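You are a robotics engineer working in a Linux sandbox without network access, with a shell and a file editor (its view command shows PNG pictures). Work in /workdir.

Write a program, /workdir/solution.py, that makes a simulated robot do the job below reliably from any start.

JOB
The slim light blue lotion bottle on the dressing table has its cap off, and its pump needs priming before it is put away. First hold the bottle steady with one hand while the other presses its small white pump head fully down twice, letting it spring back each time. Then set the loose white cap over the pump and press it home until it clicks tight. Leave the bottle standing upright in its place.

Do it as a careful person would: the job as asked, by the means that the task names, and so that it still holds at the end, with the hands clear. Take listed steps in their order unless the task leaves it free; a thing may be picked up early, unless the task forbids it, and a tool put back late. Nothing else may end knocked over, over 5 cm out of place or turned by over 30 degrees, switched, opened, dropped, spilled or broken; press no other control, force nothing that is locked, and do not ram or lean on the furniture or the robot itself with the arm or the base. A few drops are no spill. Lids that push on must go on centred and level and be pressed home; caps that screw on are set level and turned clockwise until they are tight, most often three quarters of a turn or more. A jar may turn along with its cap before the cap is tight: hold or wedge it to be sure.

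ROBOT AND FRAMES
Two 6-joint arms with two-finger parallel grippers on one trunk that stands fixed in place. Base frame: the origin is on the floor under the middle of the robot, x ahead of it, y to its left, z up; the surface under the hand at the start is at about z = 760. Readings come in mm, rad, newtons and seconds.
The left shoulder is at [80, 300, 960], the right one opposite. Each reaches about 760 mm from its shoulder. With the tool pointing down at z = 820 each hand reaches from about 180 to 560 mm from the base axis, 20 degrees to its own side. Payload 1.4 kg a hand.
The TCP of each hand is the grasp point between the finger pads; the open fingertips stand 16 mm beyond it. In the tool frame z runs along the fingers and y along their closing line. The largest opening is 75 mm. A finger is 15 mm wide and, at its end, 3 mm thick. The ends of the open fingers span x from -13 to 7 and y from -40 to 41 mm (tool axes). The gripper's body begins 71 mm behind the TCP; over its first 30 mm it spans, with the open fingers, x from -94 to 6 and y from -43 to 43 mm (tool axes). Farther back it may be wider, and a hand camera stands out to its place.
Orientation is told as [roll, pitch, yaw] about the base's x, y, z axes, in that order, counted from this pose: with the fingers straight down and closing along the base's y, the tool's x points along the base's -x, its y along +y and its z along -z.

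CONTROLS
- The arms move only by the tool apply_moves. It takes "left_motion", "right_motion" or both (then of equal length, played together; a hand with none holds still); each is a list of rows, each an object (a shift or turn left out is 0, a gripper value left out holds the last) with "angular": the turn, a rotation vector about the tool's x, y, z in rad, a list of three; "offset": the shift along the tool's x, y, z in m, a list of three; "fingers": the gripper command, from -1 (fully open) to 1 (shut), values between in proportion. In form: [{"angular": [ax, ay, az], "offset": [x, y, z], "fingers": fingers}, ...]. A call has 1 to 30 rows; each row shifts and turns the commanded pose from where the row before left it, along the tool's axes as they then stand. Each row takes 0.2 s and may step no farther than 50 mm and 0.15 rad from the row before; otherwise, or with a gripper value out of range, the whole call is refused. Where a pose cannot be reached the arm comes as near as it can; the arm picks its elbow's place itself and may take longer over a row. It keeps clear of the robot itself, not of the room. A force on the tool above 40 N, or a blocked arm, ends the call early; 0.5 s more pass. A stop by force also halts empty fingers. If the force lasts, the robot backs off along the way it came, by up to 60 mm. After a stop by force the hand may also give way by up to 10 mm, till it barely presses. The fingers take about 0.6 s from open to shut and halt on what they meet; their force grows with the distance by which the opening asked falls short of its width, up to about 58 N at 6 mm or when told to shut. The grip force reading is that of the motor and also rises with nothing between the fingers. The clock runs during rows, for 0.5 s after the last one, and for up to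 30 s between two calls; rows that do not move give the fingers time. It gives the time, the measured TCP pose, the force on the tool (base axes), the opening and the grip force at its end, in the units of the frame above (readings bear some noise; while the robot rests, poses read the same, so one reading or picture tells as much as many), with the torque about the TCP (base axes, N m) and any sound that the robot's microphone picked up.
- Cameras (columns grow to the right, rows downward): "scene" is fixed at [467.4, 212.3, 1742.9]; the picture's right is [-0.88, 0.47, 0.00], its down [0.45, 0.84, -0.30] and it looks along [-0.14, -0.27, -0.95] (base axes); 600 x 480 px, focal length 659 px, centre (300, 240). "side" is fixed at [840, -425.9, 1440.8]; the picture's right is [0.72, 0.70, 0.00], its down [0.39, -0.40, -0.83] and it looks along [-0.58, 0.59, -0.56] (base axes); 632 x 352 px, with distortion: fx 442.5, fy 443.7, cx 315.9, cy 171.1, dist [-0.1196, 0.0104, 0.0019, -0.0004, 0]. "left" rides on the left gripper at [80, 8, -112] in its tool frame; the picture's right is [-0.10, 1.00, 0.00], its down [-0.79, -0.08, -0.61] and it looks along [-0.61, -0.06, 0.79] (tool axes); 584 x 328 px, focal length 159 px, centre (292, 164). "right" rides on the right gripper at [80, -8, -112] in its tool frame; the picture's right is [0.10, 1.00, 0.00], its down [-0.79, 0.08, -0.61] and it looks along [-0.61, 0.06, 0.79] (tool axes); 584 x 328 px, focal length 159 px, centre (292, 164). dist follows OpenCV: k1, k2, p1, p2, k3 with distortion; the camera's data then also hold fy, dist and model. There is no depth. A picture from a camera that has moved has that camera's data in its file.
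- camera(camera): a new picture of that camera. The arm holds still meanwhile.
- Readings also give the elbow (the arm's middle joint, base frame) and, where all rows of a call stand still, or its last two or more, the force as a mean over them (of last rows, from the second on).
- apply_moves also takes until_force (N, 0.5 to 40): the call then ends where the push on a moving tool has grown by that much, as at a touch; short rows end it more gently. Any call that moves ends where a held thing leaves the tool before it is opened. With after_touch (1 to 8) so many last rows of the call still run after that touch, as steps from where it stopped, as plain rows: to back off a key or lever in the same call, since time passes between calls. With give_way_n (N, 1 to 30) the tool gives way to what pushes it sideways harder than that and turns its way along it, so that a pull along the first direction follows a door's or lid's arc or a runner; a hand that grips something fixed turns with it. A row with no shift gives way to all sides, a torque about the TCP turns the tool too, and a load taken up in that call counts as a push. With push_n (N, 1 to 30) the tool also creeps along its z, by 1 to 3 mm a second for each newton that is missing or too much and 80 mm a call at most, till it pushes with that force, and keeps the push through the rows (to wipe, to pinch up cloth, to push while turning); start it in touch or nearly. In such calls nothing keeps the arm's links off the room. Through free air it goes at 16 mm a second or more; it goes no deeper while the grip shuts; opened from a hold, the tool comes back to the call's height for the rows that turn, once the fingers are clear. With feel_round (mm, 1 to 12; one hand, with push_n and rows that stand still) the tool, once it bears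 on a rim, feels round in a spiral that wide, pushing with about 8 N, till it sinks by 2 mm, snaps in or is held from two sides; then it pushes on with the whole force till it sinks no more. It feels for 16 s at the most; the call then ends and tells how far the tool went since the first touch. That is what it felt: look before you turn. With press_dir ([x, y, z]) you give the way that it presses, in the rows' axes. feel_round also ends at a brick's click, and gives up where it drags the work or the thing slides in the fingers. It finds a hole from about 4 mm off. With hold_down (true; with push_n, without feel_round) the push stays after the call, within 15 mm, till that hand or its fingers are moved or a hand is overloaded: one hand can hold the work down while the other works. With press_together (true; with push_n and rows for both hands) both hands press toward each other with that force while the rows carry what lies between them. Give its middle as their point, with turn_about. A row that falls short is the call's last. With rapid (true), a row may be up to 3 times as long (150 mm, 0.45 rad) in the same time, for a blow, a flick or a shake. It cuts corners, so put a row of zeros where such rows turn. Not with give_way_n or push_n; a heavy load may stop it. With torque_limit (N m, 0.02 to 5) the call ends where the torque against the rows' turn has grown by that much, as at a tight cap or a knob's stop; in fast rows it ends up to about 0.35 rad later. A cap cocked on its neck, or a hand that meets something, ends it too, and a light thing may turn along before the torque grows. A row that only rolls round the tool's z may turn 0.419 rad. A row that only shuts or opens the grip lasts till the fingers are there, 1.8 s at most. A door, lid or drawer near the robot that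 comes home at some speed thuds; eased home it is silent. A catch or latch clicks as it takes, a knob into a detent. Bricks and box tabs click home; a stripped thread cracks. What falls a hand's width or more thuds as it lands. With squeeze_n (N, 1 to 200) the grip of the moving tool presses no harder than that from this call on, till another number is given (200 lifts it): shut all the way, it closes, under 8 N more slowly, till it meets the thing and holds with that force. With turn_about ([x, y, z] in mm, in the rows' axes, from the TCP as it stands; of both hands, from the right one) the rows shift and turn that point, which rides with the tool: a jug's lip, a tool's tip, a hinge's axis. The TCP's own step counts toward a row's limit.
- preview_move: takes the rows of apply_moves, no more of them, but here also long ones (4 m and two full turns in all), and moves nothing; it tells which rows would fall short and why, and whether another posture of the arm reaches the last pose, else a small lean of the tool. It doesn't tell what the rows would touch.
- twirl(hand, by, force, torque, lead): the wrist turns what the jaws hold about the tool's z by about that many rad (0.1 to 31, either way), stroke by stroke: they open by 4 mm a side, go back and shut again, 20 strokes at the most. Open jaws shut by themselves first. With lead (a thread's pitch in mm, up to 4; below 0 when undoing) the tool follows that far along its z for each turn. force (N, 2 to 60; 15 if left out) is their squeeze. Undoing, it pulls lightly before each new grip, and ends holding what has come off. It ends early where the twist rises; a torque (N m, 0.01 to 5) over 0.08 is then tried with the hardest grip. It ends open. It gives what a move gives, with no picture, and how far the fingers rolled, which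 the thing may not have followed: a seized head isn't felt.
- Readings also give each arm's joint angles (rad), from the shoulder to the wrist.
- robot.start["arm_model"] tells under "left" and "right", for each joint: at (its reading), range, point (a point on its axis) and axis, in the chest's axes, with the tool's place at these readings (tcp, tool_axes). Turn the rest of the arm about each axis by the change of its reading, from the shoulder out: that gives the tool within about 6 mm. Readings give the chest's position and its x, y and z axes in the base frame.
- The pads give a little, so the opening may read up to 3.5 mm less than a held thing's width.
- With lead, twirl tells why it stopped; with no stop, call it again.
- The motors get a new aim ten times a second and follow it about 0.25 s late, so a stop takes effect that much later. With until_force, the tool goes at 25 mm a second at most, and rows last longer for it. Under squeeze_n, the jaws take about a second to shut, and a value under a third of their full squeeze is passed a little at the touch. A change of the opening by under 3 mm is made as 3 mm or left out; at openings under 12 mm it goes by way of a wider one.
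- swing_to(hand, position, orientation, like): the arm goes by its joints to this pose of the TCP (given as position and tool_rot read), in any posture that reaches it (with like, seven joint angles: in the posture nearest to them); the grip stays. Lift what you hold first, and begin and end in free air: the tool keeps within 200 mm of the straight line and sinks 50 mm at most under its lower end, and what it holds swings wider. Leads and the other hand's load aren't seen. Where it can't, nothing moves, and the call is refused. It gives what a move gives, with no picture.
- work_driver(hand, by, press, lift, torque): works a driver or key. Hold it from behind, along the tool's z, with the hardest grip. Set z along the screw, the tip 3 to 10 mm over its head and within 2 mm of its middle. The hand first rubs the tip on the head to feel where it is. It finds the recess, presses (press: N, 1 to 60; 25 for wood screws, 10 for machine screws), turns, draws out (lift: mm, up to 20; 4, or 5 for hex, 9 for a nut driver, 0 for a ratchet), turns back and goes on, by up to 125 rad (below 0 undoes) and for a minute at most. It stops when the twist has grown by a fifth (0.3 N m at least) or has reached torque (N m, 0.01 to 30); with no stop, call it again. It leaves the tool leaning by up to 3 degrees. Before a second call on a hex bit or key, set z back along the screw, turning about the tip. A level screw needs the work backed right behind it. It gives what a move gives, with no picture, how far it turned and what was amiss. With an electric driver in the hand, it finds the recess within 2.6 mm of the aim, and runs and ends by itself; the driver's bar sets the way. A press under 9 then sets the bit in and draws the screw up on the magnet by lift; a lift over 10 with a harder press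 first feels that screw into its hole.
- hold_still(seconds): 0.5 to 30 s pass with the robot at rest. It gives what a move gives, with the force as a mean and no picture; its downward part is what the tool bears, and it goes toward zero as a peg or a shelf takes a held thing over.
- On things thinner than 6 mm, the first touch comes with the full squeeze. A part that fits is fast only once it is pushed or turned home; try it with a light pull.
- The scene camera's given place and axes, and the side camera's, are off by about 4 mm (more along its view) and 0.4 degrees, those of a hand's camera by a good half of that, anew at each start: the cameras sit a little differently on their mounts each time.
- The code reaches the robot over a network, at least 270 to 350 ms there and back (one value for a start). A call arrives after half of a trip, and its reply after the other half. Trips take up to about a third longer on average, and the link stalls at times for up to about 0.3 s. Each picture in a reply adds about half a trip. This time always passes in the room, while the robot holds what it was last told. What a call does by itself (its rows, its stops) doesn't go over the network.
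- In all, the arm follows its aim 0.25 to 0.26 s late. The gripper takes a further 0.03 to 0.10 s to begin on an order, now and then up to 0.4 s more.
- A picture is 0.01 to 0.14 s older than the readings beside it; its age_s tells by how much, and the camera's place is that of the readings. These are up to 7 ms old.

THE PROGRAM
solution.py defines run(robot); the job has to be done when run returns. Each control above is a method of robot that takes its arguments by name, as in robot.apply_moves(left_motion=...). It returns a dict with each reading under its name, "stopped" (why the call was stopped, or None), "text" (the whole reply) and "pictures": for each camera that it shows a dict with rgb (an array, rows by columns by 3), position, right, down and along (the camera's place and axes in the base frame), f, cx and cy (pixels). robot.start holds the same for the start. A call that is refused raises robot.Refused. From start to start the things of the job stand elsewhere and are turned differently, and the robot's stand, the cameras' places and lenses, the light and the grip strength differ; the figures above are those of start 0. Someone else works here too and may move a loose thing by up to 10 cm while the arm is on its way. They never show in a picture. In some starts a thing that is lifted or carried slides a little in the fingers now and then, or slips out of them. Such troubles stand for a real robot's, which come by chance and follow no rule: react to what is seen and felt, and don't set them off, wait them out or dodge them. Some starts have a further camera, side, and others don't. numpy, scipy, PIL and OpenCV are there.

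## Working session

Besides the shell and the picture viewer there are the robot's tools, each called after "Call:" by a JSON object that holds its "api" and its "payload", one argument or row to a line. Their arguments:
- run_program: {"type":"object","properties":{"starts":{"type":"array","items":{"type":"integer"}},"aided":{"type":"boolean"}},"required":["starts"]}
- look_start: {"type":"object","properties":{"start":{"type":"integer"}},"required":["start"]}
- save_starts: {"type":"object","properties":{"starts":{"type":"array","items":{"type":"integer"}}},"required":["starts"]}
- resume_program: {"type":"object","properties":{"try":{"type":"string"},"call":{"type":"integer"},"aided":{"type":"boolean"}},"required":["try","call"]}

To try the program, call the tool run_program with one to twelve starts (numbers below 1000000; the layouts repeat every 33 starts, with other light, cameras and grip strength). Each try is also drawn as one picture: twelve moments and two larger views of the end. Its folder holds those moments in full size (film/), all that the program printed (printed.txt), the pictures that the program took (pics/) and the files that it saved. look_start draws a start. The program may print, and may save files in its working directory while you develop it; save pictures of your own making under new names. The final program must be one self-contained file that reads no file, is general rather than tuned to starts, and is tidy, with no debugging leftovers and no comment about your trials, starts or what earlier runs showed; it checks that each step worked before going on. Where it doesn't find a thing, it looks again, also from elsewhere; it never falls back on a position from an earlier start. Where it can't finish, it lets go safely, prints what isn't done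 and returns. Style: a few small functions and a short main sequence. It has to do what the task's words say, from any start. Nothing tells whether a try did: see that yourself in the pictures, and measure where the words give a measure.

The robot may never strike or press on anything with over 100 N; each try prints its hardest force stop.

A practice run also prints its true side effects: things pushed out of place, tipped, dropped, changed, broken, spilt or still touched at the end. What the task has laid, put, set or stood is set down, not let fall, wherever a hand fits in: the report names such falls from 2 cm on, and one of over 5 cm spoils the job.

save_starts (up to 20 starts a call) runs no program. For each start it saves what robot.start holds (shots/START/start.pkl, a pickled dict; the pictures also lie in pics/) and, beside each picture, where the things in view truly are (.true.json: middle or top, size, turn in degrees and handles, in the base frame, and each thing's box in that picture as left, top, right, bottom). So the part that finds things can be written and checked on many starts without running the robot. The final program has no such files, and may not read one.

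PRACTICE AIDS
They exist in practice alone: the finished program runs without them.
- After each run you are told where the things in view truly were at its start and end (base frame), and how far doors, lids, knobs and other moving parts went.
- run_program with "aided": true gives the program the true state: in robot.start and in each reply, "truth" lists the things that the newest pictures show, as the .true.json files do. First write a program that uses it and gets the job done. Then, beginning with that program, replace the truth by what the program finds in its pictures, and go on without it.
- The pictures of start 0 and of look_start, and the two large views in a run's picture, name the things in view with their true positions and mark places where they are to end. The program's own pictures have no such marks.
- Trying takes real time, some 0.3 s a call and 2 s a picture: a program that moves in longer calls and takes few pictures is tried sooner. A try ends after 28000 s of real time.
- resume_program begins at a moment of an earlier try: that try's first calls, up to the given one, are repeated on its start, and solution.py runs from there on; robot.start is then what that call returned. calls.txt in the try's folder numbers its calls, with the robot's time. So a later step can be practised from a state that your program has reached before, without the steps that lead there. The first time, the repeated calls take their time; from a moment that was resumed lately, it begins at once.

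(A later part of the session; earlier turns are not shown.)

Call:
{"api": "run_program", "payload": {
  "starts": [200,201,202,203,204,205,206,207,208,209,210,211],
  "aided": false
}}

```text
start 200: the program ran to its end; ended at 299 s after 195 calls; force stops 0; side effects: none; picture: runs/037_start200/film.png
truly, at the start (base frame, mm): face lotion bottle middle [369.0, -144.0, 818.0], turned 135.0 degrees; face lotion bottle pump middle [369.0, -144.0, 886.0], slid to -0.0 (shut 0.0, open 4.0); honey cream jar lid middle [625.0, 365.0, 797.0], turned -75.0 degrees; honey cream jar middle [625.0, 365.0, 780.0], turned -75.0 degrees; face lotion bottle cap middle [440.0, 50.0, 775.0], turned -90.0 degrees; aloe cream jar lid middle [660.0, 280.0, 803.0], turned -15.0 degrees; expired clay mask jar lid middle [640.0, 190.0, 798.0], turned -90.0 degrees; aloe cream jar middle [660.0, 280.0, 782.0], turned -15.0 degrees; expired clay mask jar middle [640.0, 190.0, 781.0], turned -90.0 degrees; shea butter jar lid middle [678.0, 339.0, 795.0], turned -16.0 degrees; shea butter jar middle [678.0, 339.0, 779.0], turned -16.0 degrees; sleep cream jar lid middle [660.0, 445.0, 797.0], turned -132.0 degrees; give-away box middle [700.0, -320.0, 805.0], turned -92.0 degrees; lip balm stick cap middle [640.0, 110.0, 816.0], turned -90.0 degrees; sleep cream jar middle [660.0, 445.0, 781.0], turned -132.0 degrees; lip balm stick middle [640.0, 110.0, 792.0], turned -90.0 degrees
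truly, at the end (base frame, mm): face lotion bottle middle [373.0, -142.0, 818.0], turned 134.0 degrees; face lotion bottle pump middle [373.0, -142.0, 886.0], slid to -0.0 (shut 0.0, open 4.0); face lotion bottle cap middle [373.0, -142.0, 882.0], turned -100.0 degrees; honey cream jar lid middle [625.0, 365.0, 797.0], turned -75.0 degrees; honey cream jar middle [625.0, 365.0, 780.0], turned -75.0 degrees; aloe cream jar lid middle [660.0, 280.0, 803.0], turned -15.0 degrees; sleep cream jar lid middle [660.0, 445.0, 797.0], turned -132.0 degrees; shea butter jar lid middle [678.0, 339.0, 795.0], turned -16.0 degrees; aloe cream jar middle [660.0, 280.0, 782.0], turned -15.0 degrees; expired clay mask jar lid middle [640.0, 190.0, 798.0], turned -90.0 degrees; day cream jar lid middle [635.0, 525.0, 798.0], turned -40.0 degrees; sleep cream jar middle [660.0, 445.0, 781.0], turned -132.0 degrees; shea butter jar middle [678.0, 339.0, 779.0], turned -16.0 degrees; expired clay mask jar middle [640.0, 190.0, 781.0], turned -90.0 degrees; day cream jar middle [635.0, 525.0, 781.0], turned -40.0 degrees; give-away box middle [700.0, -320.0, 805.0], turned -92.0 degrees
truly, parts that move: face lotion bottle pump slides from 0 (shut) to 4 (open) mm: -0 at the start, -0 to 4 on the way, -0 at the end
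The pump is primed and the cap is on tight.

start 201: the program ran to its end; ended at 358 s after 244 calls; force stops 0; side effects: none; picture: runs/037_start201/film.png
truly, at the start (base frame, mm): face lotion bottle middle [432.0, -73.0, 818.0], turned 90.0 degrees; face lotion bottle pump middle [432.0, -73.0, 886.0], slid to -0.0 (shut 0.0, open 4.0); honey cream jar lid middle [625.0, 365.0, 797.0], turned -75.0 degrees; honey cream jar middle [625.0, 365.0, 780.0], turned -75.0 degrees; aloe cream jar lid middle [660.0, 280.0, 803.0], turned -15.0 degrees; face lotion bottle cap middle [440.0, 50.0, 775.0], turned -90.0 degrees; expired clay mask jar lid middle [640.0, 190.0, 798.0], turned -90.0 degrees; aloe cream jar middle [660.0, 280.0, 782.0], turned -15.0 degrees; expired clay mask jar middle [640.0, 190.0, 781.0], turned -90.0 degrees; shea butter jar lid middle [678.0, 339.0, 795.0], turned -16.0 degrees; shea butter jar middle [678.0, 339.0, 779.0], turned -16.0 degrees; sleep cream jar lid middle [660.0, 445.0, 797.0], turned -132.0 degrees; lip balm stick cap middle [640.0, 110.0, 816.0], turned -90.0 degrees; give-away box middle [700.0, -320.0, 805.0], turned -92.0 degrees; sleep cream jar middle [660.0, 445.0, 781.0], turned -132.0 degrees; lip balm stick middle [640.0, 110.0, 792.0], turned -90.0 degrees
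truly, at the end (base frame, mm): face lotion bottle middle [438.0, -72.0, 818.0], turned 92.0 degrees; face lotion bottle pump middle [438.0, -72.0, 886.0], slid to -0.0 (shut 0.0, open 4.0); face lotion bottle cap middle [438.0, -72.0, 882.0], turned -106.0 degrees; honey cream jar lid middle [625.0, 365.0, 797.0], turned -75.0 degrees; honey cream jar middle [625.0, 365.0, 780.0], turned -75.0 degrees; aloe cream jar lid middle [660.0, 280.0, 803.0], turned -15.0 degrees; sleep cream jar lid middle [660.0, 445.0, 797.0], turned -132.0 degrees; aloe cream jar middle [660.0, 280.0, 782.0], turned -15.0 degrees; shea butter jar lid middle [678.0, 339.0, 795.0], turned -16.0 degrees; expired clay mask jar lid middle [640.0, 190.0, 798.0], turned -90.0 degrees; sleep cream jar middle [660.0, 445.0, 781.0], turned -132.0 degrees; day cream jar lid middle [635.0, 525.0, 798.0], turned -40.0 degrees; shea butter jar middle [678.0, 339.0, 779.0], turned -16.0 degrees; expired clay mask jar middle [640.0, 190.0, 781.0], turned -90.0 degrees; day cream jar middle [635.0, 525.0, 781.0], turned -40.0 degrees; retinol cream jar lid middle [357.0, 679.0, 794.0], turned 0.0 degrees
truly, parts that move: face lotion bottle pump slides from 0 (shut) to 4 (open) mm: -0 at the start, -0 to 4 on the way, -0 at the end
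The pump is primed and the cap is on tight.

start 202: the program ran to its end; ended at 342 s after 214 calls; force stops 0; side effects: none; picture: runs/037_start202/film.png
truly, at the start (base frame, mm): face lotion bottle middle [526.0, -175.0, 818.0], turned 15.0 degrees; face lotion bottle pump middle [526.0, -175.0, 886.0], slid to -0.0 (shut 0.0, open 4.0); face lotion bottle cap middle [540.0, 50.0, 775.0], turned -90.0 degrees; honey cream jar lid middle [725.0, 365.0, 797.0], turned -75.0 degrees; honey cream jar middle [725.0, 365.0, 780.0], turned -75.0 degrees; expired clay mask jar lid middle [740.0, 190.0, 798.0], turned -90.0 degrees; aloe cream jar lid middle [760.0, 280.0, 803.0], turned -15.0 degrees; expired clay mask jar middle [740.0, 190.0, 781.0], turned -90.0 degrees; aloe cream jar middle [760.0, 280.0, 782.0], turned -15.0 degrees; shea butter jar lid middle [778.0, 339.0, 795.0], turned -16.0 degrees; retinol cream jar lid middle [457.0, 679.0, 794.0], turned 0.0 degrees; shea butter jar middle [778.0, 339.0, 779.0], turned -16.0 degrees; lip balm stick cap middle [740.0, 110.0, 816.0], turned -90.0 degrees; sleep cream jar lid middle [760.0, 445.0, 797.0], turned -132.0 degrees; lip balm stick middle [740.0, 110.0, 792.0], turned -90.0 degrees; sleep cream jar middle [760.0, 445.0, 781.0], turned -132.0 degrees
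truly, at the end (base frame, mm): face lotion bottle middle [521.0, -179.0, 818.0], turned 15.0 degrees; face lotion bottle pump middle [521.0, -179.0, 886.0], slid to -0.0 (shut 0.0, open 4.0); face lotion bottle cap middle [521.0, -179.0, 882.0], turned -114.0 degrees; honey cream jar lid middle [725.0, 365.0, 797.0], turned -75.0 degrees; honey cream jar middle [725.0, 365.0, 780.0], turned -75.0 degrees; rose lotion bottle cap middle [369.0, 746.0, 807.0], turned -90.0 degrees; aloe cream jar lid middle [760.0, 280.0, 803.0], turned -15.0 degrees; renewing serum bottle dropper middle [422.0, 748.0, 786.0], turned -90.0 degrees; sleep cream jar lid middle [760.0, 445.0, 797.0], turned -132.0 degrees; expired clay mask jar lid middle [740.0, 190.0, 798.0], turned -90.0 degrees; day cream jar lid middle [735.0, 525.0, 798.0], turned -40.0 degrees; aloe cream jar middle [760.0, 280.0, 782.0], turned -15.0 degrees; essence bottle cap middle [465.0, 751.0, 809.0], turned -90.0 degrees; shea butter jar lid middle [778.0, 339.0, 795.0], turned -16.0 degrees; sleep cream jar middle [760.0, 445.0, 781.0], turned -132.0 degrees; expired clay mask jar middle [740.0, 190.0, 781.0], turned -90.0 degrees
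truly, parts that move: face lotion bottle pump slides from 0 (shut) to 4 (open) mm: -0 at the start, -0 to 4 on the way, -0 at the end
The pump is primed and the cap is on tight.

start 203: the program ran to its end; ended at 382 s after 227 calls; force stops 0; side effects: none; picture: runs/037_start203/film.png
truly, at the start (base frame, mm): face lotion bottle middle [591.0, 119.0, 818.0], turned 135.0 degrees; face lotion bottle pump middle [591.0, 119.0, 886.0], slid to -0.0 (shut 0.0, open 4.0); face lotion bottle cap middle [540.0, 100.0, 775.0], turned -90.0 degrees; expired clay mask jar lid middle [740.0, 240.0, 798.0], turned -90.0 degrees; honey cream jar lid middle [725.0, 415.0, 797.0], turned -75.0 degrees; expired clay mask jar middle [740.0, 240.0, 781.0], turned -90.0 degrees; honey cream jar middle [725.0, 415.0, 780.0], turned -75.0 degrees; aloe cream jar lid middle [760.0, 330.0, 803.0], turned -15.0 degrees; lip balm stick cap middle [740.0, 160.0, 816.0], turned -90.0 degrees; aloe cream jar middle [760.0, 330.0, 782.0], turned -15.0 degrees; lip balm stick middle [740.0, 160.0, 792.0], turned -90.0 degrees; shea butter jar lid middle [778.0, 389.0, 795.0], turned -16.0 degrees; shea butter jar middle [778.0, 389.0, 779.0], turned -16.0 degrees; lip balm stick cap middle [760.0, 110.0, 816.0], turned -70.0 degrees; give-away box middle [800.0, -270.0, 805.0], turned -92.0 degrees; enzyme mask jar lid middle [802.0, 294.0, 783.0], turned 5.0 degrees
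truly, at the end (base frame, mm): face lotion bottle middle [622.0, 111.0, 818.0], turned 133.0 degrees; face lotion bottle pump middle [622.0, 111.0, 886.0], slid to -0.0 (shut 0.0, open 4.0); face lotion bottle cap middle [623.0, 111.0, 883.0], turned -131.0 degrees; honey cream jar lid middle [725.0, 415.0, 797.0], turned -75.0 degrees; honey cream jar middle [725.0, 415.0, 780.0], turned -75.0 degrees; expired clay mask jar lid middle [740.0, 240.0, 798.0], turned -90.0 degrees; aloe cream jar lid middle [760.0, 330.0, 803.0], turned -15.0 degrees; retinol cream jar lid middle [457.0, 729.0, 794.0], turned 0.0 degrees; expired clay mask jar middle [740.0, 240.0, 781.0], turned -90.0 degrees; aloe cream jar middle [760.0, 330.0, 782.0], turned -15.0 degrees; lip scrub jar lid middle [392.0, 747.0, 775.0], turned 111.0 degrees; lip balm stick cap middle [740.0, 160.0, 816.0], turned -90.0 degrees; shea butter jar lid middle [778.0, 389.0, 795.0], turned -16.0 degrees; slotted basket middle [365.0, 736.0, 755.0], turned -90.0 degrees; lip scrub jar middle [396.0, 745.0, 763.0], turned 111.0 degrees; sleep cream jar lid middle [760.0, 495.0, 797.0], turned -132.0 degrees
truly, parts that move: face lotion bottle pump slides from 0 (shut) to 4 (open) mm: -0 at the start, -0 to 4 on the way, -0 at the end
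Trouble: there is no way to reach the bottle with both hands
Trouble: there is no way to reach the bottle with both hands
Trouble: there is no way to reach the bottle with both hands
Trouble: there is no way to reach the bottle with both hands
Trouble: there is no way to reach the bottle with both hands
Trouble: there is no way to reach the bottle with both hands
Trouble: there is no way to reach the bottle with both hands
Trouble: there is no way to reach the bottle with both hands
Trouble: there is no way to reach the bottle with both hands
Trouble: there is no way to reach the bottle with both hands
Not done: pressing the cap home

start 204: the program ran to its end; ended at 311 s after 205 calls; force stops 0; side effects: none; picture: runs/037_start204/film.png
truly, at the start (base frame, mm): face lotion bottle middle [564.0, 73.0, 818.0], turned -6.0 degrees; face lotion bottle pump middle [564.0, 73.0, 886.0], slid to -0.0 (shut 0.0, open 4.0); face lotion bottle cap middle [490.0, 100.0, 775.0], turned -90.0 degrees; expired clay mask jar lid middle [690.0, 240.0, 798.0], turned -90.0 degrees; honey cream jar lid middle [675.0, 415.0, 797.0], turned -75.0 degrees; expired clay mask jar middle [690.0, 240.0, 781.0], turned -90.0 degrees; honey cream jar middle [675.0, 415.0, 780.0], turned -75.0 degrees; aloe cream jar lid middle [710.0, 330.0, 803.0], turned -15.0 degrees; lip balm stick cap middle [690.0, 160.0, 816.0], turned -90.0 degrees; aloe cream jar middle [710.0, 330.0, 782.0], turned -15.0 degrees; lip balm stick middle [690.0, 160.0, 792.0], turned -90.0 degrees; shea butter jar lid middle [728.0, 389.0, 795.0], turned -16.0 degrees; shea butter jar middle [728.0, 389.0, 779.0], turned -16.0 degrees; give-away box middle [750.0, -270.0, 805.0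], turned -92.0 degrees; enzyme mask jar lid middle [752.0, 294.0, 783.0], turned 5.0 degrees; lip balm stick cap middle [710.0, 110.0, 816.0], turned -70.0 degrees
truly, at the end (base frame, mm): face lotion bottle middle [565.0, 72.0, 818.0], turned -5.0 degrees; face lotion bottle pump middle [565.0, 72.0, 886.0], slid to -0.0 (shut 0.0, open 4.0); face lotion bottle cap middle [565.0, 72.0, 882.0], turned -81.0 degrees; honey cream jar lid middle [675.0, 415.0, 797.0], turned -75.0 degrees; honey cream jar middle [675.0, 415.0, 780.0], turned -75.0 degrees; expired clay mask jar lid middle [690.0, 240.0, 798.0], turned -90.0 degrees; aloe cream jar lid middle [710.0, 330.0, 803.0], turned -15.0 degrees; expired clay mask jar middle [690.0, 240.0, 781.0], turned -90.0 degrees; aloe cream jar middle [710.0, 330.0, 782.0], turned -15.0 degrees; shea butter jar lid middle [728.0, 389.0, 795.0], turned -16.0 degrees; lip balm stick cap middle [690.0, 160.0, 816.0], turned -90.0 degrees; sleep cream jar lid middle [710.0, 495.0, 797.0], turned -132.0 degrees; lip balm stick middle [690.0, 160.0, 792.0], turned -90.0 degrees; sleep cream jar middle [710.0, 495.0, 781.0], turned -132.0 degrees; retinol cream jar lid middle [407.0, 729.0, 794.0], turned 0.0 degrees; day cream jar lid middle [685.0, 575.0, 798.0], turned -40.0 degrees
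truly, parts that move: face lotion bottle pump slides from 0 (shut) to 4 (open) mm: -0 at the start, -0 to 4 on the way, -0 at the end
The pump is primed and the cap is on tight.

start 205: the program ran to its end; ended at 326 s after 194 calls; force stops 0; side effects: none; picture: runs/037_start205/film.png
truly, at the start (base frame, mm): face lotion bottle middle [550.0, 9.0, 818.0], turned -19.0 degrees; face lotion bottle pump middle [550.0, 9.0, 886.0], slid to -0.0 (shut 0.0, open 4.0); honey cream jar lid middle [625.0, 365.0, 797.0], turned -75.0 degrees; honey cream jar middle [625.0, 365.0, 780.0], turned -75.0 degrees; aloe cream jar lid middle [660.0, 280.0, 803.0], turned -15.0 degrees; face lotion bottle cap middle [440.0, 50.0, 775.0], turned -90.0 degrees; expired clay mask jar lid middle [640.0, 190.0, 798.0], turned -90.0 degrees; aloe cream jar middle [660.0, 280.0, 782.0], turned -15.0 degrees; expired clay mask jar middle [640.0, 190.0, 781.0], turned -90.0 degrees; shea butter jar lid middle [678.0, 339.0, 795.0], turned -16.0 degrees; shea butter jar middle [678.0, 339.0, 779.0], turned -16.0 degrees; sleep cream jar lid middle [660.0, 445.0, 797.0], turned -132.0 degrees; give-away box middle [700.0, -320.0, 805.0], turned -92.0 degrees; lip balm stick cap middle [640.0, 110.0, 816.0], turned -90.0 degrees; sleep cream jar middle [660.0, 445.0, 781.0], turned -132.0 degrees; lip balm stick middle [640.0, 110.0, 792.0], turned -90.0 degrees
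truly, at the end (base frame, mm): face lotion bottle middle [549.0, 10.0, 818.0], turned -18.0 degrees; face lotion bottle pump middle [549.0, 10.0, 886.0], slid to -0.0 (shut 0.0, open 4.0); honey cream jar lid middle [625.0, 365.0, 797.0], turned -75.0 degrees; honey cream jar middle [625.0, 365.0, 780.0], turned -75.0 degrees; aloe cream jar lid middle [660.0, 280.0, 803.0], turned -15.0 degrees; sleep cream jar lid middle [660.0, 445.0, 797.0], turned -132.0 degrees; shea butter jar lid middle [678.0, 339.0, 795.0], turned -16.0 degrees; aloe cream jar middle [660.0, 280.0, 782.0], turned -15.0 degrees; day cream jar lid middle [635.0, 525.0, 798.0], turned -40.0 degrees; expired clay mask jar lid middle [640.0, 190.0, 798.0], turned -90.0 degrees; sleep cream jar middle [660.0, 445.0, 781.0], turned -132.0 degrees; shea butter jar middle [678.0, 339.0, 779.0], turned -16.0 degrees; day cream jar middle [635.0, 525.0, 781.0], turned -40.0 degrees; expired clay mask jar middle [640.0, 190.0, 781.0], turned -90.0 degrees; give-away box middle [700.0, -320.0, 805.0], turned -92.0 degrees; eye patches carton middle [718.0, 404.0, 819.0], turned -53.0 degrees
truly, parts that move: face lotion bottle pump slides from 0 (shut) to 4 (open) mm: -0 at the start, -0 to 4 on the way, -0 at the end
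The pump is primed and the cap is on tight.

start 206: the program ran to its end; ended at 345 s after 225 calls; force stops 0; side effects: none; picture: runs/037_start206/film.png
truly, at the start (base frame, mm): face lotion bottle middle [538.0, -13.0, 818.0], turned -154.0 degrees; face lotion bottle pump middle [538.0, -13.0, 886.0], slid to -0.0 (shut 0.0, open 4.0); honey cream jar lid middle [625.0, 315.0, 797.0], turned -75.0 degrees; honey cream jar middle [625.0, 315.0, 780.0], turned -75.0 degrees; aloe cream jar lid middle [660.0, 230.0, 803.0], turned -15.0 degrees; aloe cream jar middle [660.0, 230.0, 782.0], turned -15.0 degrees; sleep cream jar lid middle [660.0, 395.0, 797.0], turned -132.0 degrees; shea butter jar lid middle [678.0, 289.0, 795.0], turned -16.0 degrees; sleep cream jar middle [660.0, 395.0, 781.0], turned -132.0 degrees; shea butter jar middle [678.0, 289.0, 779.0], turned -16.0 degrees; expired clay mask jar lid middle [640.0, 140.0, 798.0], turned -90.0 degrees; day cream jar lid middle [635.0, 475.0, 798.0], turned -40.0 degrees; expired clay mask jar middle [640.0, 140.0, 781.0], turned -90.0 degrees; day cream jar middle [635.0, 475.0, 781.0], turned -40.0 degrees; face lotion bottle cap middle [440.0, 0.0, 775.0], turned -90.0 degrees; give-away box middle [700.0, -370.0, 805.0], turned -92.0 degrees
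truly, at the end (base frame, mm): face lotion bottle middle [536.0, -14.0, 818.0], turned -154.0 degrees; face lotion bottle pump middle [536.0, -14.0, 886.0], slid to -0.0 (shut 0.0, open 4.0); honey cream jar lid middle [625.0, 315.0, 797.0], turned -75.0 degrees; honey cream jar middle [625.0, 315.0, 780.0], turned -75.0 degrees; retinol cream jar lid middle [357.0, 629.0, 794.0], turned 0.0 degrees; day cream jar lid middle [635.0, 475.0, 798.0], turned -40.0 degrees; sleep cream jar lid middle [660.0, 395.0, 797.0], turned -132.0 degrees; day cream jar middle [635.0, 475.0, 781.0], turned -40.0 degrees; sleep cream jar middle [660.0, 395.0, 781.0], turned -132.0 degrees; aloe cream jar lid middle [660.0, 230.0, 803.0], turned -15.0 degrees; shea butter jar lid middle [678.0, 289.0, 795.0], turned -16.0 degrees; aloe cream jar middle [660.0, 230.0, 782.0], turned -15.0 degrees; shea butter jar middle [678.0, 289.0, 779.0], turned -16.0 degrees; give-away box middle [700.0, -370.0, 805.0], turned -92.0 degrees; face lotion bottle cap middle [536.0, -14.0, 882.0], turned -105.0 degrees; slotted basket middle [265.0, 636.0, 755.0], turned -90.0 degrees
truly, parts that move: face lotion bottle pump slides from 0 (shut) to 4 (open) mm: -0 at the start, -0 to 4 on the way, -0 at the end
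The pump is primed and the cap is on tight.

start 207: the program ran to its end; ended at 583 s after 431 calls; force stops 0; side effects: none; picture: runs/037_start207/film.png
truly, at the start (base frame, mm): face lotion bottle middle [542.0, -31.0, 818.0], turned -8.0 degrees; face lotion bottle pump middle [542.0, -31.0, 886.0], slid to -0.0 (shut 0.0, open 4.0); honey cream jar lid middle [625.0, 315.0, 797.0], turned -75.0 degrees; honey cream jar middle [625.0, 315.0, 780.0], turned -75.0 degrees; aloe cream jar lid middle [660.0, 230.0, 803.0], turned -15.0 degrees; sleep cream jar lid middle [660.0, 395.0, 797.0], turned -132.0 degrees; aloe cream jar middle [660.0, 230.0, 782.0], turned -15.0 degrees; shea butter jar lid middle [678.0, 289.0, 795.0], turned -16.0 degrees; sleep cream jar middle [660.0, 395.0, 781.0], turned -132.0 degrees; shea butter jar middle [678.0, 289.0, 779.0], turned -16.0 degrees; day cream jar lid middle [635.0, 475.0, 798.0], turned -40.0 degrees; expired clay mask jar lid middle [640.0, 140.0, 798.0], turned -90.0 degrees; day cream jar middle [635.0, 475.0, 781.0], turned -40.0 degrees; expired clay mask jar middle [640.0, 140.0, 781.0], turned -90.0 degrees; face lotion bottle cap middle [440.0, 0.0, 775.0], turned -90.0 degrees; give-away box middle [700.0, -370.0, 805.0], turned -92.0 degrees
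truly, at the end (base frame, mm): face lotion bottle middle [543.0, -31.0, 818.0], turned -10.0 degrees; face lotion bottle pump middle [543.0, -31.0, 886.0], slid to -0.0 (shut 0.0, open 4.0); honey cream jar lid middle [625.0, 315.0, 797.0], turned -75.0 degrees; honey cream jar middle [625.0, 315.0, 780.0], turned -75.0 degrees; day cream jar lid middle [635.0, 475.0, 798.0], turned -40.0 degrees; sleep cream jar lid middle [660.0, 395.0, 797.0], turned -132.0 degrees; sleep cream jar middle [660.0, 395.0, 781.0], turned -132.0 degrees; day cream jar middle [635.0, 475.0, 781.0], turned -40.0 degrees; aloe cream jar lid middle [660.0, 230.0, 803.0], turned -15.0 degrees; shea butter jar lid middle [678.0, 289.0, 795.0], turned -16.0 degrees; aloe cream jar middle [660.0, 230.0, 782.0], turned -15.0 degrees; shea butter jar middle [678.0, 289.0, 779.0], turned -16.0 degrees; face lotion bottle cap middle [543.0, -31.0, 882.0], turned -102.0 degrees; eye patches carton middle [718.0, 354.0, 819.0], turned -53.0 degrees; expired clay mask jar lid middle [640.0, 140.0, 798.0], turned -90.0 degrees; after sun tube middle [688.0, 498.0, 831.0], turned 74.0 degrees
truly, parts that move: face lotion bottle pump slides from 0 (shut) to 4 (open) mm: -0 at the start, -0 to 4 on the way, -0 at the end
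Trouble: the cap does not go over the collar
The pump is primed and the cap is on tight.

start 208: the program ran to its end; ended at 288 s after 192 calls; force stops 0; side effects: none; picture: runs/037_start208/film.png
truly, at the start (base frame, mm): face lotion bottle middle [506.0, 18.0, 818.0], turned 42.0 degrees; face lotion bottle pump middle [506.0, 18.0, 886.0], slid to -0.0 (shut 0.0, open 4.0); face lotion bottle cap middle [490.0, 100.0, 775.0], turned -90.0 degrees; expired clay mask jar lid middle [690.0, 240.0, 798.0], turned -90.0 degrees; honey cream jar lid middle [675.0, 415.0, 797.0], turned -75.0 degrees; honey cream jar middle [675.0, 415.0, 780.0], turned -75.0 degrees; expired clay mask jar middle [690.0, 240.0, 781.0], turned -90.0 degrees; aloe cream jar lid middle [710.0, 330.0, 803.0], turned -15.0 degrees; aloe cream jar middle [710.0, 330.0, 782.0], turned -15.0 degrees; lip balm stick cap middle [690.0, 160.0, 816.0], turned -90.0 degrees; lip balm stick middle [690.0, 160.0, 792.0], turned -90.0 degrees; shea butter jar lid middle [728.0, 389.0, 795.0], turned -16.0 degrees; shea butter jar middle [728.0, 389.0, 779.0], turned -16.0 degrees; enzyme mask jar lid middle [752.0, 294.0, 783.0], turned 5.0 degrees; give-away box middle [750.0, -270.0, 805.0], turned -92.0 degrees; enzyme mask jar middle [752.0, 294.0, 773.0], turned 5.0 degrees
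truly, at the end (base frame, mm): face lotion bottle middle [510.0, 14.0, 818.0], turned 42.0 degrees; face lotion bottle pump middle [510.0, 14.0, 886.0], slid to -0.0 (shut 0.0, open 4.0); honey cream jar lid middle [675.0, 415.0, 797.0], turned -75.0 degrees; honey cream jar middle [675.0, 415.0, 780.0], turned -75.0 degrees; face lotion bottle cap middle [510.0, 14.0, 882.0], turned -60.0 degrees; aloe cream jar lid middle [710.0, 330.0, 803.0], turned -15.0 degrees; expired clay mask jar lid middle [690.0, 240.0, 798.0], turned -90.0 degrees; expired clay mask jar middle [690.0, 240.0, 781.0], turned -90.0 degrees; aloe cream jar middle [710.0, 330.0, 782.0], turned -15.0 degrees; shea butter jar lid middle [728.0, 389.0, 795.0], turned -16.0 degrees; lip balm stick cap middle [690.0, 160.0, 816.0], turned -90.0 degrees; sleep cream jar lid middle [710.0, 495.0, 797.0], turned -132.0 degrees; shea butter jar middle [728.0, 389.0, 779.0], turned -16.0 degrees; lip balm stick middle [690.0, 160.0, 792.0], turned -90.0 degrees; day cream jar lid middle [685.0, 575.0, 798.0], turned -40.0 degrees; enzyme mask jar lid middle [752.0, 294.0, 783.0], turned 5.0 degrees
truly, parts that move: face lotion bottle pump slides from 0 (shut) to 4 (open) mm: -0 at the start, -0 to 4 on the way, -0 at the end
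The pump is primed and the cap is on tight.

start 209: the program ran to its end; ended at 310 s after 192 calls; force stops 0; side effects: none; picture: runs/037_start209/film.png
truly, at the start (base frame, mm): face lotion bottle middle [563.0, -151.0, 818.0], turned 78.0 degrees; face lotion bottle pump middle [563.0, -151.0, 886.0], slid to -0.0 (shut 0.0, open 4.0); face lotion bottle cap middle [540.0, 50.0, 775.0], turned -90.0 degrees; honey cream jar lid middle [725.0, 365.0, 797.0], turned -75.0 degrees; honey cream jar middle [725.0, 365.0, 780.0], turned -75.0 degrees; expired clay mask jar lid middle [740.0, 190.0, 798.0], turned -90.0 degrees; aloe cream jar lid middle [760.0, 280.0, 803.0], turned -15.0 degrees; expired clay mask jar middle [740.0, 190.0, 781.0], turned -90.0 degrees; aloe cream jar middle [760.0, 280.0, 782.0], turned -15.0 degrees; shea butter jar lid middle [778.0, 339.0, 795.0], turned -16.0 degrees; retinol cream jar lid middle [457.0, 679.0, 794.0], turned 0.0 degrees; lip balm stick cap middle [740.0, 110.0, 816.0], turned -90.0 degrees; shea butter jar middle [778.0, 339.0, 779.0], turned -16.0 degrees; sleep cream jar lid middle [760.0, 445.0, 797.0], turned -132.0 degrees; lip balm stick middle [740.0, 110.0, 792.0], turned -90.0 degrees; sleep cream jar middle [760.0, 445.0, 781.0], turned -132.0 degrees
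truly, at the end (base frame, mm): face lotion bottle middle [572.0, -150.0, 818.0], turned 77.0 degrees; face lotion bottle pump middle [572.0, -150.0, 886.0], slid to -0.0 (shut 0.0, open 4.0); face lotion bottle cap middle [572.0, -150.0, 882.0], turned -113.0 degrees; honey cream jar lid middle [725.0, 365.0, 797.0], turned -75.0 degrees; honey cream jar middle [725.0, 365.0, 780.0], turned -75.0 degrees; rose lotion bottle cap middle [369.0, 746.0, 807.0], turned -90.0 degrees; renewing serum bottle dropper middle [422.0, 748.0, 786.0], turned -90.0 degrees; aloe cream jar lid middle [760.0, 280.0, 803.0], turned -15.0 degrees; sleep cream jar lid middle [760.0, 445.0, 797.0], turned -132.0 degrees; essence bottle cap middle [465.0, 751.0, 809.0], turned -90.0 degrees; day cream jar lid middle [735.0, 525.0, 798.0], turned -40.0 degrees; expired clay mask jar lid middle [740.0, 190.0, 798.0], turned -90.0 degrees; aloe cream jar middle [760.0, 280.0, 782.0], turned -15.0 degrees; shea butter jar lid middle [778.0, 339.0, 795.0], turned -16.0 degrees
truly, parts that move: face lotion bottle pump slides from 0 (shut) to 4 (open) mm: -0 at the start, -0 to 4 on the way, -0 at the end
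The pump is primed and the cap is on tight.

start 210: the program ran to its end; ended at 446 s after 317 calls; force stops 0; side effects: none; picture: runs/037_start210/film.png
truly, at the start (base frame, mm): face lotion bottle middle [455.0, -28.0, 818.0], turned 45.0 degrees; face lotion bottle pump middle [455.0, -28.0, 886.0], slid to -0.0 (shut 0.0, open 4.0); face lotion bottle cap middle [440.0, 100.0, 775.0], turned -90.0 degrees; expired clay mask jar lid middle [640.0, 240.0, 798.0], turned -90.0 degrees; honey cream jar lid middle [625.0, 415.0, 797.0], turned -75.0 degrees; expired clay mask jar middle [640.0, 240.0, 781.0], turned -90.0 degrees; aloe cream jar lid middle [660.0, 330.0, 803.0], turned -15.0 degrees; honey cream jar middle [625.0, 415.0, 780.0], turned -75.0 degrees; aloe cream jar middle [660.0, 330.0, 782.0], turned -15.0 degrees; lip balm stick cap middle [640.0, 160.0, 816.0], turned -90.0 degrees; lip balm stick middle [640.0, 160.0, 792.0], turned -90.0 degrees; shea butter jar lid middle [678.0, 389.0, 795.0], turned -16.0 degrees; give-away box middle [700.0, -270.0, 805.0], turned -92.0 degrees; shea butter jar middle [678.0, 389.0, 779.0], turned -16.0 degrees; enzyme mask jar lid middle [702.0, 294.0, 783.0], turned 5.0 degrees; enzyme mask jar middle [702.0, 294.0, 773.0], turned 5.0 degrees
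truly, at the end (base frame, mm): face lotion bottle middle [455.0, -32.0, 818.0], turned 43.0 degrees; face lotion bottle pump middle [455.0, -32.0, 886.0], slid to -0.0 (shut 0.0, open 4.0); honey cream jar lid middle [625.0, 415.0, 797.0], turned -75.0 degrees; honey cream jar middle [625.0, 415.0, 780.0], turned -75.0 degrees; aloe cream jar lid middle [660.0, 330.0, 803.0], turned -15.0 degrees; face lotion bottle cap middle [455.0, -32.0, 882.0], turned -101.0 degrees; expired clay mask jar lid middle [640.0, 240.0, 798.0], turned -90.0 degrees; aloe cream jar middle [660.0, 330.0, 782.0], turned -15.0 degrees; expired clay mask jar middle [640.0, 240.0, 781.0], turned -90.0 degrees; shea butter jar lid middle [678.0, 389.0, 795.0], turned -16.0 degrees; lip balm stick cap middle [640.0, 160.0, 816.0], turned -90.0 degrees; sleep cream jar lid middle [660.0, 495.0, 797.0], turned -132.0 degrees; shea butter jar middle [678.0, 389.0, 779.0], turned -16.0 degrees; sleep cream jar middle [660.0, 495.0, 781.0], turned -132.0 degrees; lip balm stick middle [640.0, 160.0, 792.0], turned -90.0 degrees; give-away box middle [700.0, -270.0, 805.0], turned -92.0 degrees
truly, parts that move: face lotion bottle pump slides from 0 (shut) to 4 (open) mm: -0 at the start, -0 to 4 on the way, -0 at the end
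The pump is primed and the cap is on tight.

start 211: the program ran to its end; ended at 376 s after 250 calls; force stops 0; side effects: none; picture: runs/037_start211/film.png
truly, at the start (base frame, mm): face lotion bottle middle [576.0, -91.0, 818.0], turned 144.0 degrees; face lotion bottle pump middle [576.0, -91.0, 886.0], slid to -0.0 (shut 0.0, open 4.0); honey cream jar lid middle [675.0, 315.0, 797.0], turned -75.0 degrees; honey cream jar middle [675.0, 315.0, 780.0], turned -75.0 degrees; aloe cream jar lid middle [710.0, 230.0, 803.0], turned -15.0 degrees; face lotion bottle cap middle [490.0, 0.0, 775.0], turned -90.0 degrees; aloe cream jar middle [710.0, 230.0, 782.0], turned -15.0 degrees; sleep cream jar lid middle [710.0, 395.0, 797.0], turned -132.0 degrees; shea butter jar lid middle [728.0, 289.0, 795.0], turned -16.0 degrees; expired clay mask jar lid middle [690.0, 140.0, 798.0], turned -90.0 degrees; sleep cream jar middle [710.0, 395.0, 781.0], turned -132.0 degrees; retinol cream jar lid middle [407.0, 629.0, 794.0], turned 0.0 degrees; shea butter jar middle [728.0, 289.0, 779.0], turned -16.0 degrees; day cream jar lid middle [685.0, 475.0, 798.0], turned -40.0 degrees; expired clay mask jar middle [690.0, 140.0, 781.0], turned -90.0 degrees; day cream jar middle [685.0, 475.0, 781.0], turned -40.0 degrees
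truly, at the end (base frame, mm): face lotion bottle middle [580.0, -91.0, 818.0], turned 145.0 degrees; retinol cream jar lid middle [407.0, 629.0, 794.0], turned 0.0 degrees; face lotion bottle cap middle [580.0, -91.0, 882.0], turned -98.0 degrees; long lip serum pen cap middle [305.0, 614.0, 753.0], turned -93.0 degrees; honey cream jar lid middle [675.0, 315.0, 797.0], turned -75.0 degrees; lip balm tin lid middle [364.0, 631.0, 746.0], turned -90.0 degrees; honey cream jar middle [675.0, 315.0, 780.0], turned -75.0 degrees; lip mask jar lid middle [462.0, 639.0, 764.0], turned -90.0 degrees; slotted basket middle [315.0, 636.0, 755.0], turned -90.0 degrees; eye cream jar lid middle [499.0, 621.0, 756.0], turned -90.0 degrees; day cream jar lid middle [685.0, 475.0, 798.0], turned -40.0 degrees; sleep cream jar lid middle [710.0, 395.0, 797.0], turned -132.0 degrees; renewing serum bottle dropper middle [372.0, 698.0, 786.0], turned -90.0 degrees; day cream jar middle [685.0, 475.0, 781.0], turned -40.0 degrees; essence bottle cap middle [415.0, 701.0, 809.0], turned -90.0 degrees; sleep cream jar middle [710.0, 395.0, 781.0], turned -132.0 degrees
truly, parts that move: face lotion bottle pump slides from 0 (shut) to 4 (open) mm: -0 at the start, -0 to 4 on the way, -0 at the end
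The pump is primed and the cap is on tight.
```

```bash
cd /workdir; python3 dev/sum.py 037 | sed 's/ || END.*//' | cut -c1-900
```

```text
200: || hold left [-75 45 26] aim(4,2)5 aim(2,-4)1 15N 21N 31N S127.75; 15N 19N 30N S130.0; || pick right [40 38] 68 || cap [30 38 -60] dr-5,0,0 al9 sk2 h-0,-5,-1,-0,-0 -0.0 109.7 (1,109) e2; || hold left [-75 45 26] bare0.02 aim(5,2)5 aim(4,-7)1 snap 16N slid[-15. -9.]
201: || hold left [-65 55 26] aim(-0,0)0 12N 21N 29N S129.0; 12N 19N 30N S129.25; || pick right [40 38] 28 || cap [30 37 -60] dr6,-1,-10 al12 sk3 h-0,-0,-0,-0,-0 0.1 120.8 (6,116) e4; dr2,-3,-4 al11 sk0 h-0,0,0,-0,1 -0.2 108.7 (2,107) e1; || hold left [-65 55 26] bare0.02 aim(0,0)1 12N snap 21N slid[-12. -9.]
202: || hold left [-70 50 26] aim(-2,0)2 13N 22N 30N S128.75; 13N 20N 30N S128.75; || pick right [40 38] 122 || cap [10 37 -70] dr4,1,5 al14 sk7 h-0,3,3,-0,-1 0.0 110.3 (3,108) e2; || hold left [-70 50 26] bare0.01 aim(-2,-1)2 snap 15N slid[0. 0.]
203: || hold right [60 -60 36] aim(0,-2)3 13N 21N 30N S129.5; 10N 21N 29N S129.5; || pick left [20 50] 24 || cap [-20 51 60] dr1,-0,-1 al7 sk2 h-0,-0,-0,-0,-0 -0.7 120.9 (7,116) e4; dr2,0,0 al8 sk3 h-0,-0,-0,-0,-0 0.1 119.4 (4,117) e2; dr2,3,1 al7 sk3 h-0,-0,-0,-1,-1 -0.1 109.4 (1,109) e1; !!there is no way to reach the bottle with both hands!! !!there is no way to reach the bottle with both hands!! !!there is no way to reach the bottle with both hands!! !!there is no way to reach the bottle with both hands!! !!there is no way to reach the bottle with both hands!! !!there is no way to reach the bottle with both hands!! !!there is no way to reach the bottle with both hands!! !!there is no way to reach the bottle with both hands!! !!there is no way to reach the bottle with both hands!! !!there is no way to reach the bottle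 with both hands!!
204: || hold right [70 -50 30] aim(2,-1)4 12N 19N 31N S128.5; 14N 20N 29N S128.5; || pick left [-30 42] 30 || cap [-20 42 70] dr2,-0,-6 al9 sk2 h2,3,1,0,2 0.3 109.2 (1,108) e2; || hold right [70 -50 30] bare0.02 aim(2,-7)2 snap 10N slid[0. 0.]
205: || hold right [65 -55 36] aim(0,-2)1 13N 24N 25N 28N S128.25; 10N 24N 26N 28N S128.25; || pick right [40 42] 46 || cap [30 41 -60] dr3,2,-2 al10 sk2 h2,2,2,2,2 0.7 109.2 (1,108) e2; || hold right [65 -55 36] bare0.03 aim(4,-5)7 aim(0,-1)3 13N snap 22N slid[0. 0.]
206: || hold left [-65 55 32] aim(-2,-0)2 11N 20N 30N S129.0; 10N 20N 31N S128.5; || pick right [40 42] 28 || cap [30 41 -60] dr3,2,-6 al15 sk3 h2,2,5,1,2 0.2 109.7 (-1,110) e2; || hold left [-65 55 32] bare0.02 aim(-0,1)0 snap 11N slid[0. 0.]
207: || hold left [-65 55 32] aim(-0,0)1 11N 20N 30N S128.75; 10N 21N 31N S129.0; || pick right [40 38] 36 || cap [30 38 -60] dr1,1,-6 al10 sk15 h-1,4,5,1,-1 -0.1 114.3 (-0,114) e3; dr2,3,-2 al11 sk9 h1,2,4,4,0 -0.1 113.3 (2,112) e3; dr1,3,1 al13 sk0 h1,-0,0,1,0 -0.7 125.5 (14,115) e12; dr0,-2,6 al12 sk12 h0,-0,-0,0,-0 0.1 121.0 (12,112) e6; !!the cap does not go over the collar!! || cap [30 43 -60] dr2,0,-2 al12 sk10 h-1,3,2,3,-1 0.0 109.0 (-1,109) e3; || hold right [60 -60 38] bare0.04 aim(2,-6)3 12N snap 23N slid[18. 5.]
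208: || hold right [60 -60 26] aim(2,-2)2 13N 21N 30N S128.75; 12N 21N 30N S128.75; || pick left [-60 42] 29 || cap [-30 42 60] dr-1,3,1 al7 sk5 h-0,-0,-0,-0,-0 -0.0 108.9 (0,109) e2; || hold right [70 -50 26] bare0.03 aim(5,-5)6 aim(0,0)1 snap 11N slid[-6. 6.]
209: || hold left [-60 60 30] aim(0,0)1 11N 23N 30N S128.5; 12N 22N 29N S128.5; || pick right [40 38] 108 || cap [20 37 -60] dr0,1,1 al10 sk3 h0,0,-0,-1,0 0.2 109.1 (2,108) e2; || hold left [-60 60 32] bare0.02 aim(-1,0)2 snap 15N slid[-9. -3.]
210: || hold left [-60 60 26] aim(1,0)0 13N 22N 31N S128.25; 12N 21N 29N S128.25; || pick left [-30 38] 52 || cap [-40 39 50] dr-8,5,5 al9 sk5 h-0,0,-0,-1,-0 1.1 112.1 (4,110) e3; dr-12,1,4 al10 sk2 h-0,-0,-1,-0,0 0.9 111.3 (6,107) e4; dr-7,3,4 al9 sk3 h0,-0,-1,-0,-0 0.4 112.4 (4,110) e2; dr-6,1,4 al11 sk0 h0,0,0,0,0 0.7 111.6 (3,110) e2; || hold left [-65 55 26] bare0.04 aim(2,0)3 snap 12N slid[-24. 17.]
211: || hold left [-70 50 34] aim(4,0)6 aim(0,-2)1 13N 22N 28N S129.5; 13N 22N 30N S129.75; || pick right [30 38] 57 || cap [20 37 -70] dr-8,-0,2 al12 sk7 h-3,0,-3,0,-0 -0.2 118.8 (8,113) e10; dr-2,-3,3 al6 sk5 h-3,-3,-2,-2,-2 -0.4 109.0 (1,108) e1; || hold left [-65 55 40] bare0.04 aim(1,0)2 12N snap 24N slid[-23. -15.]
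```

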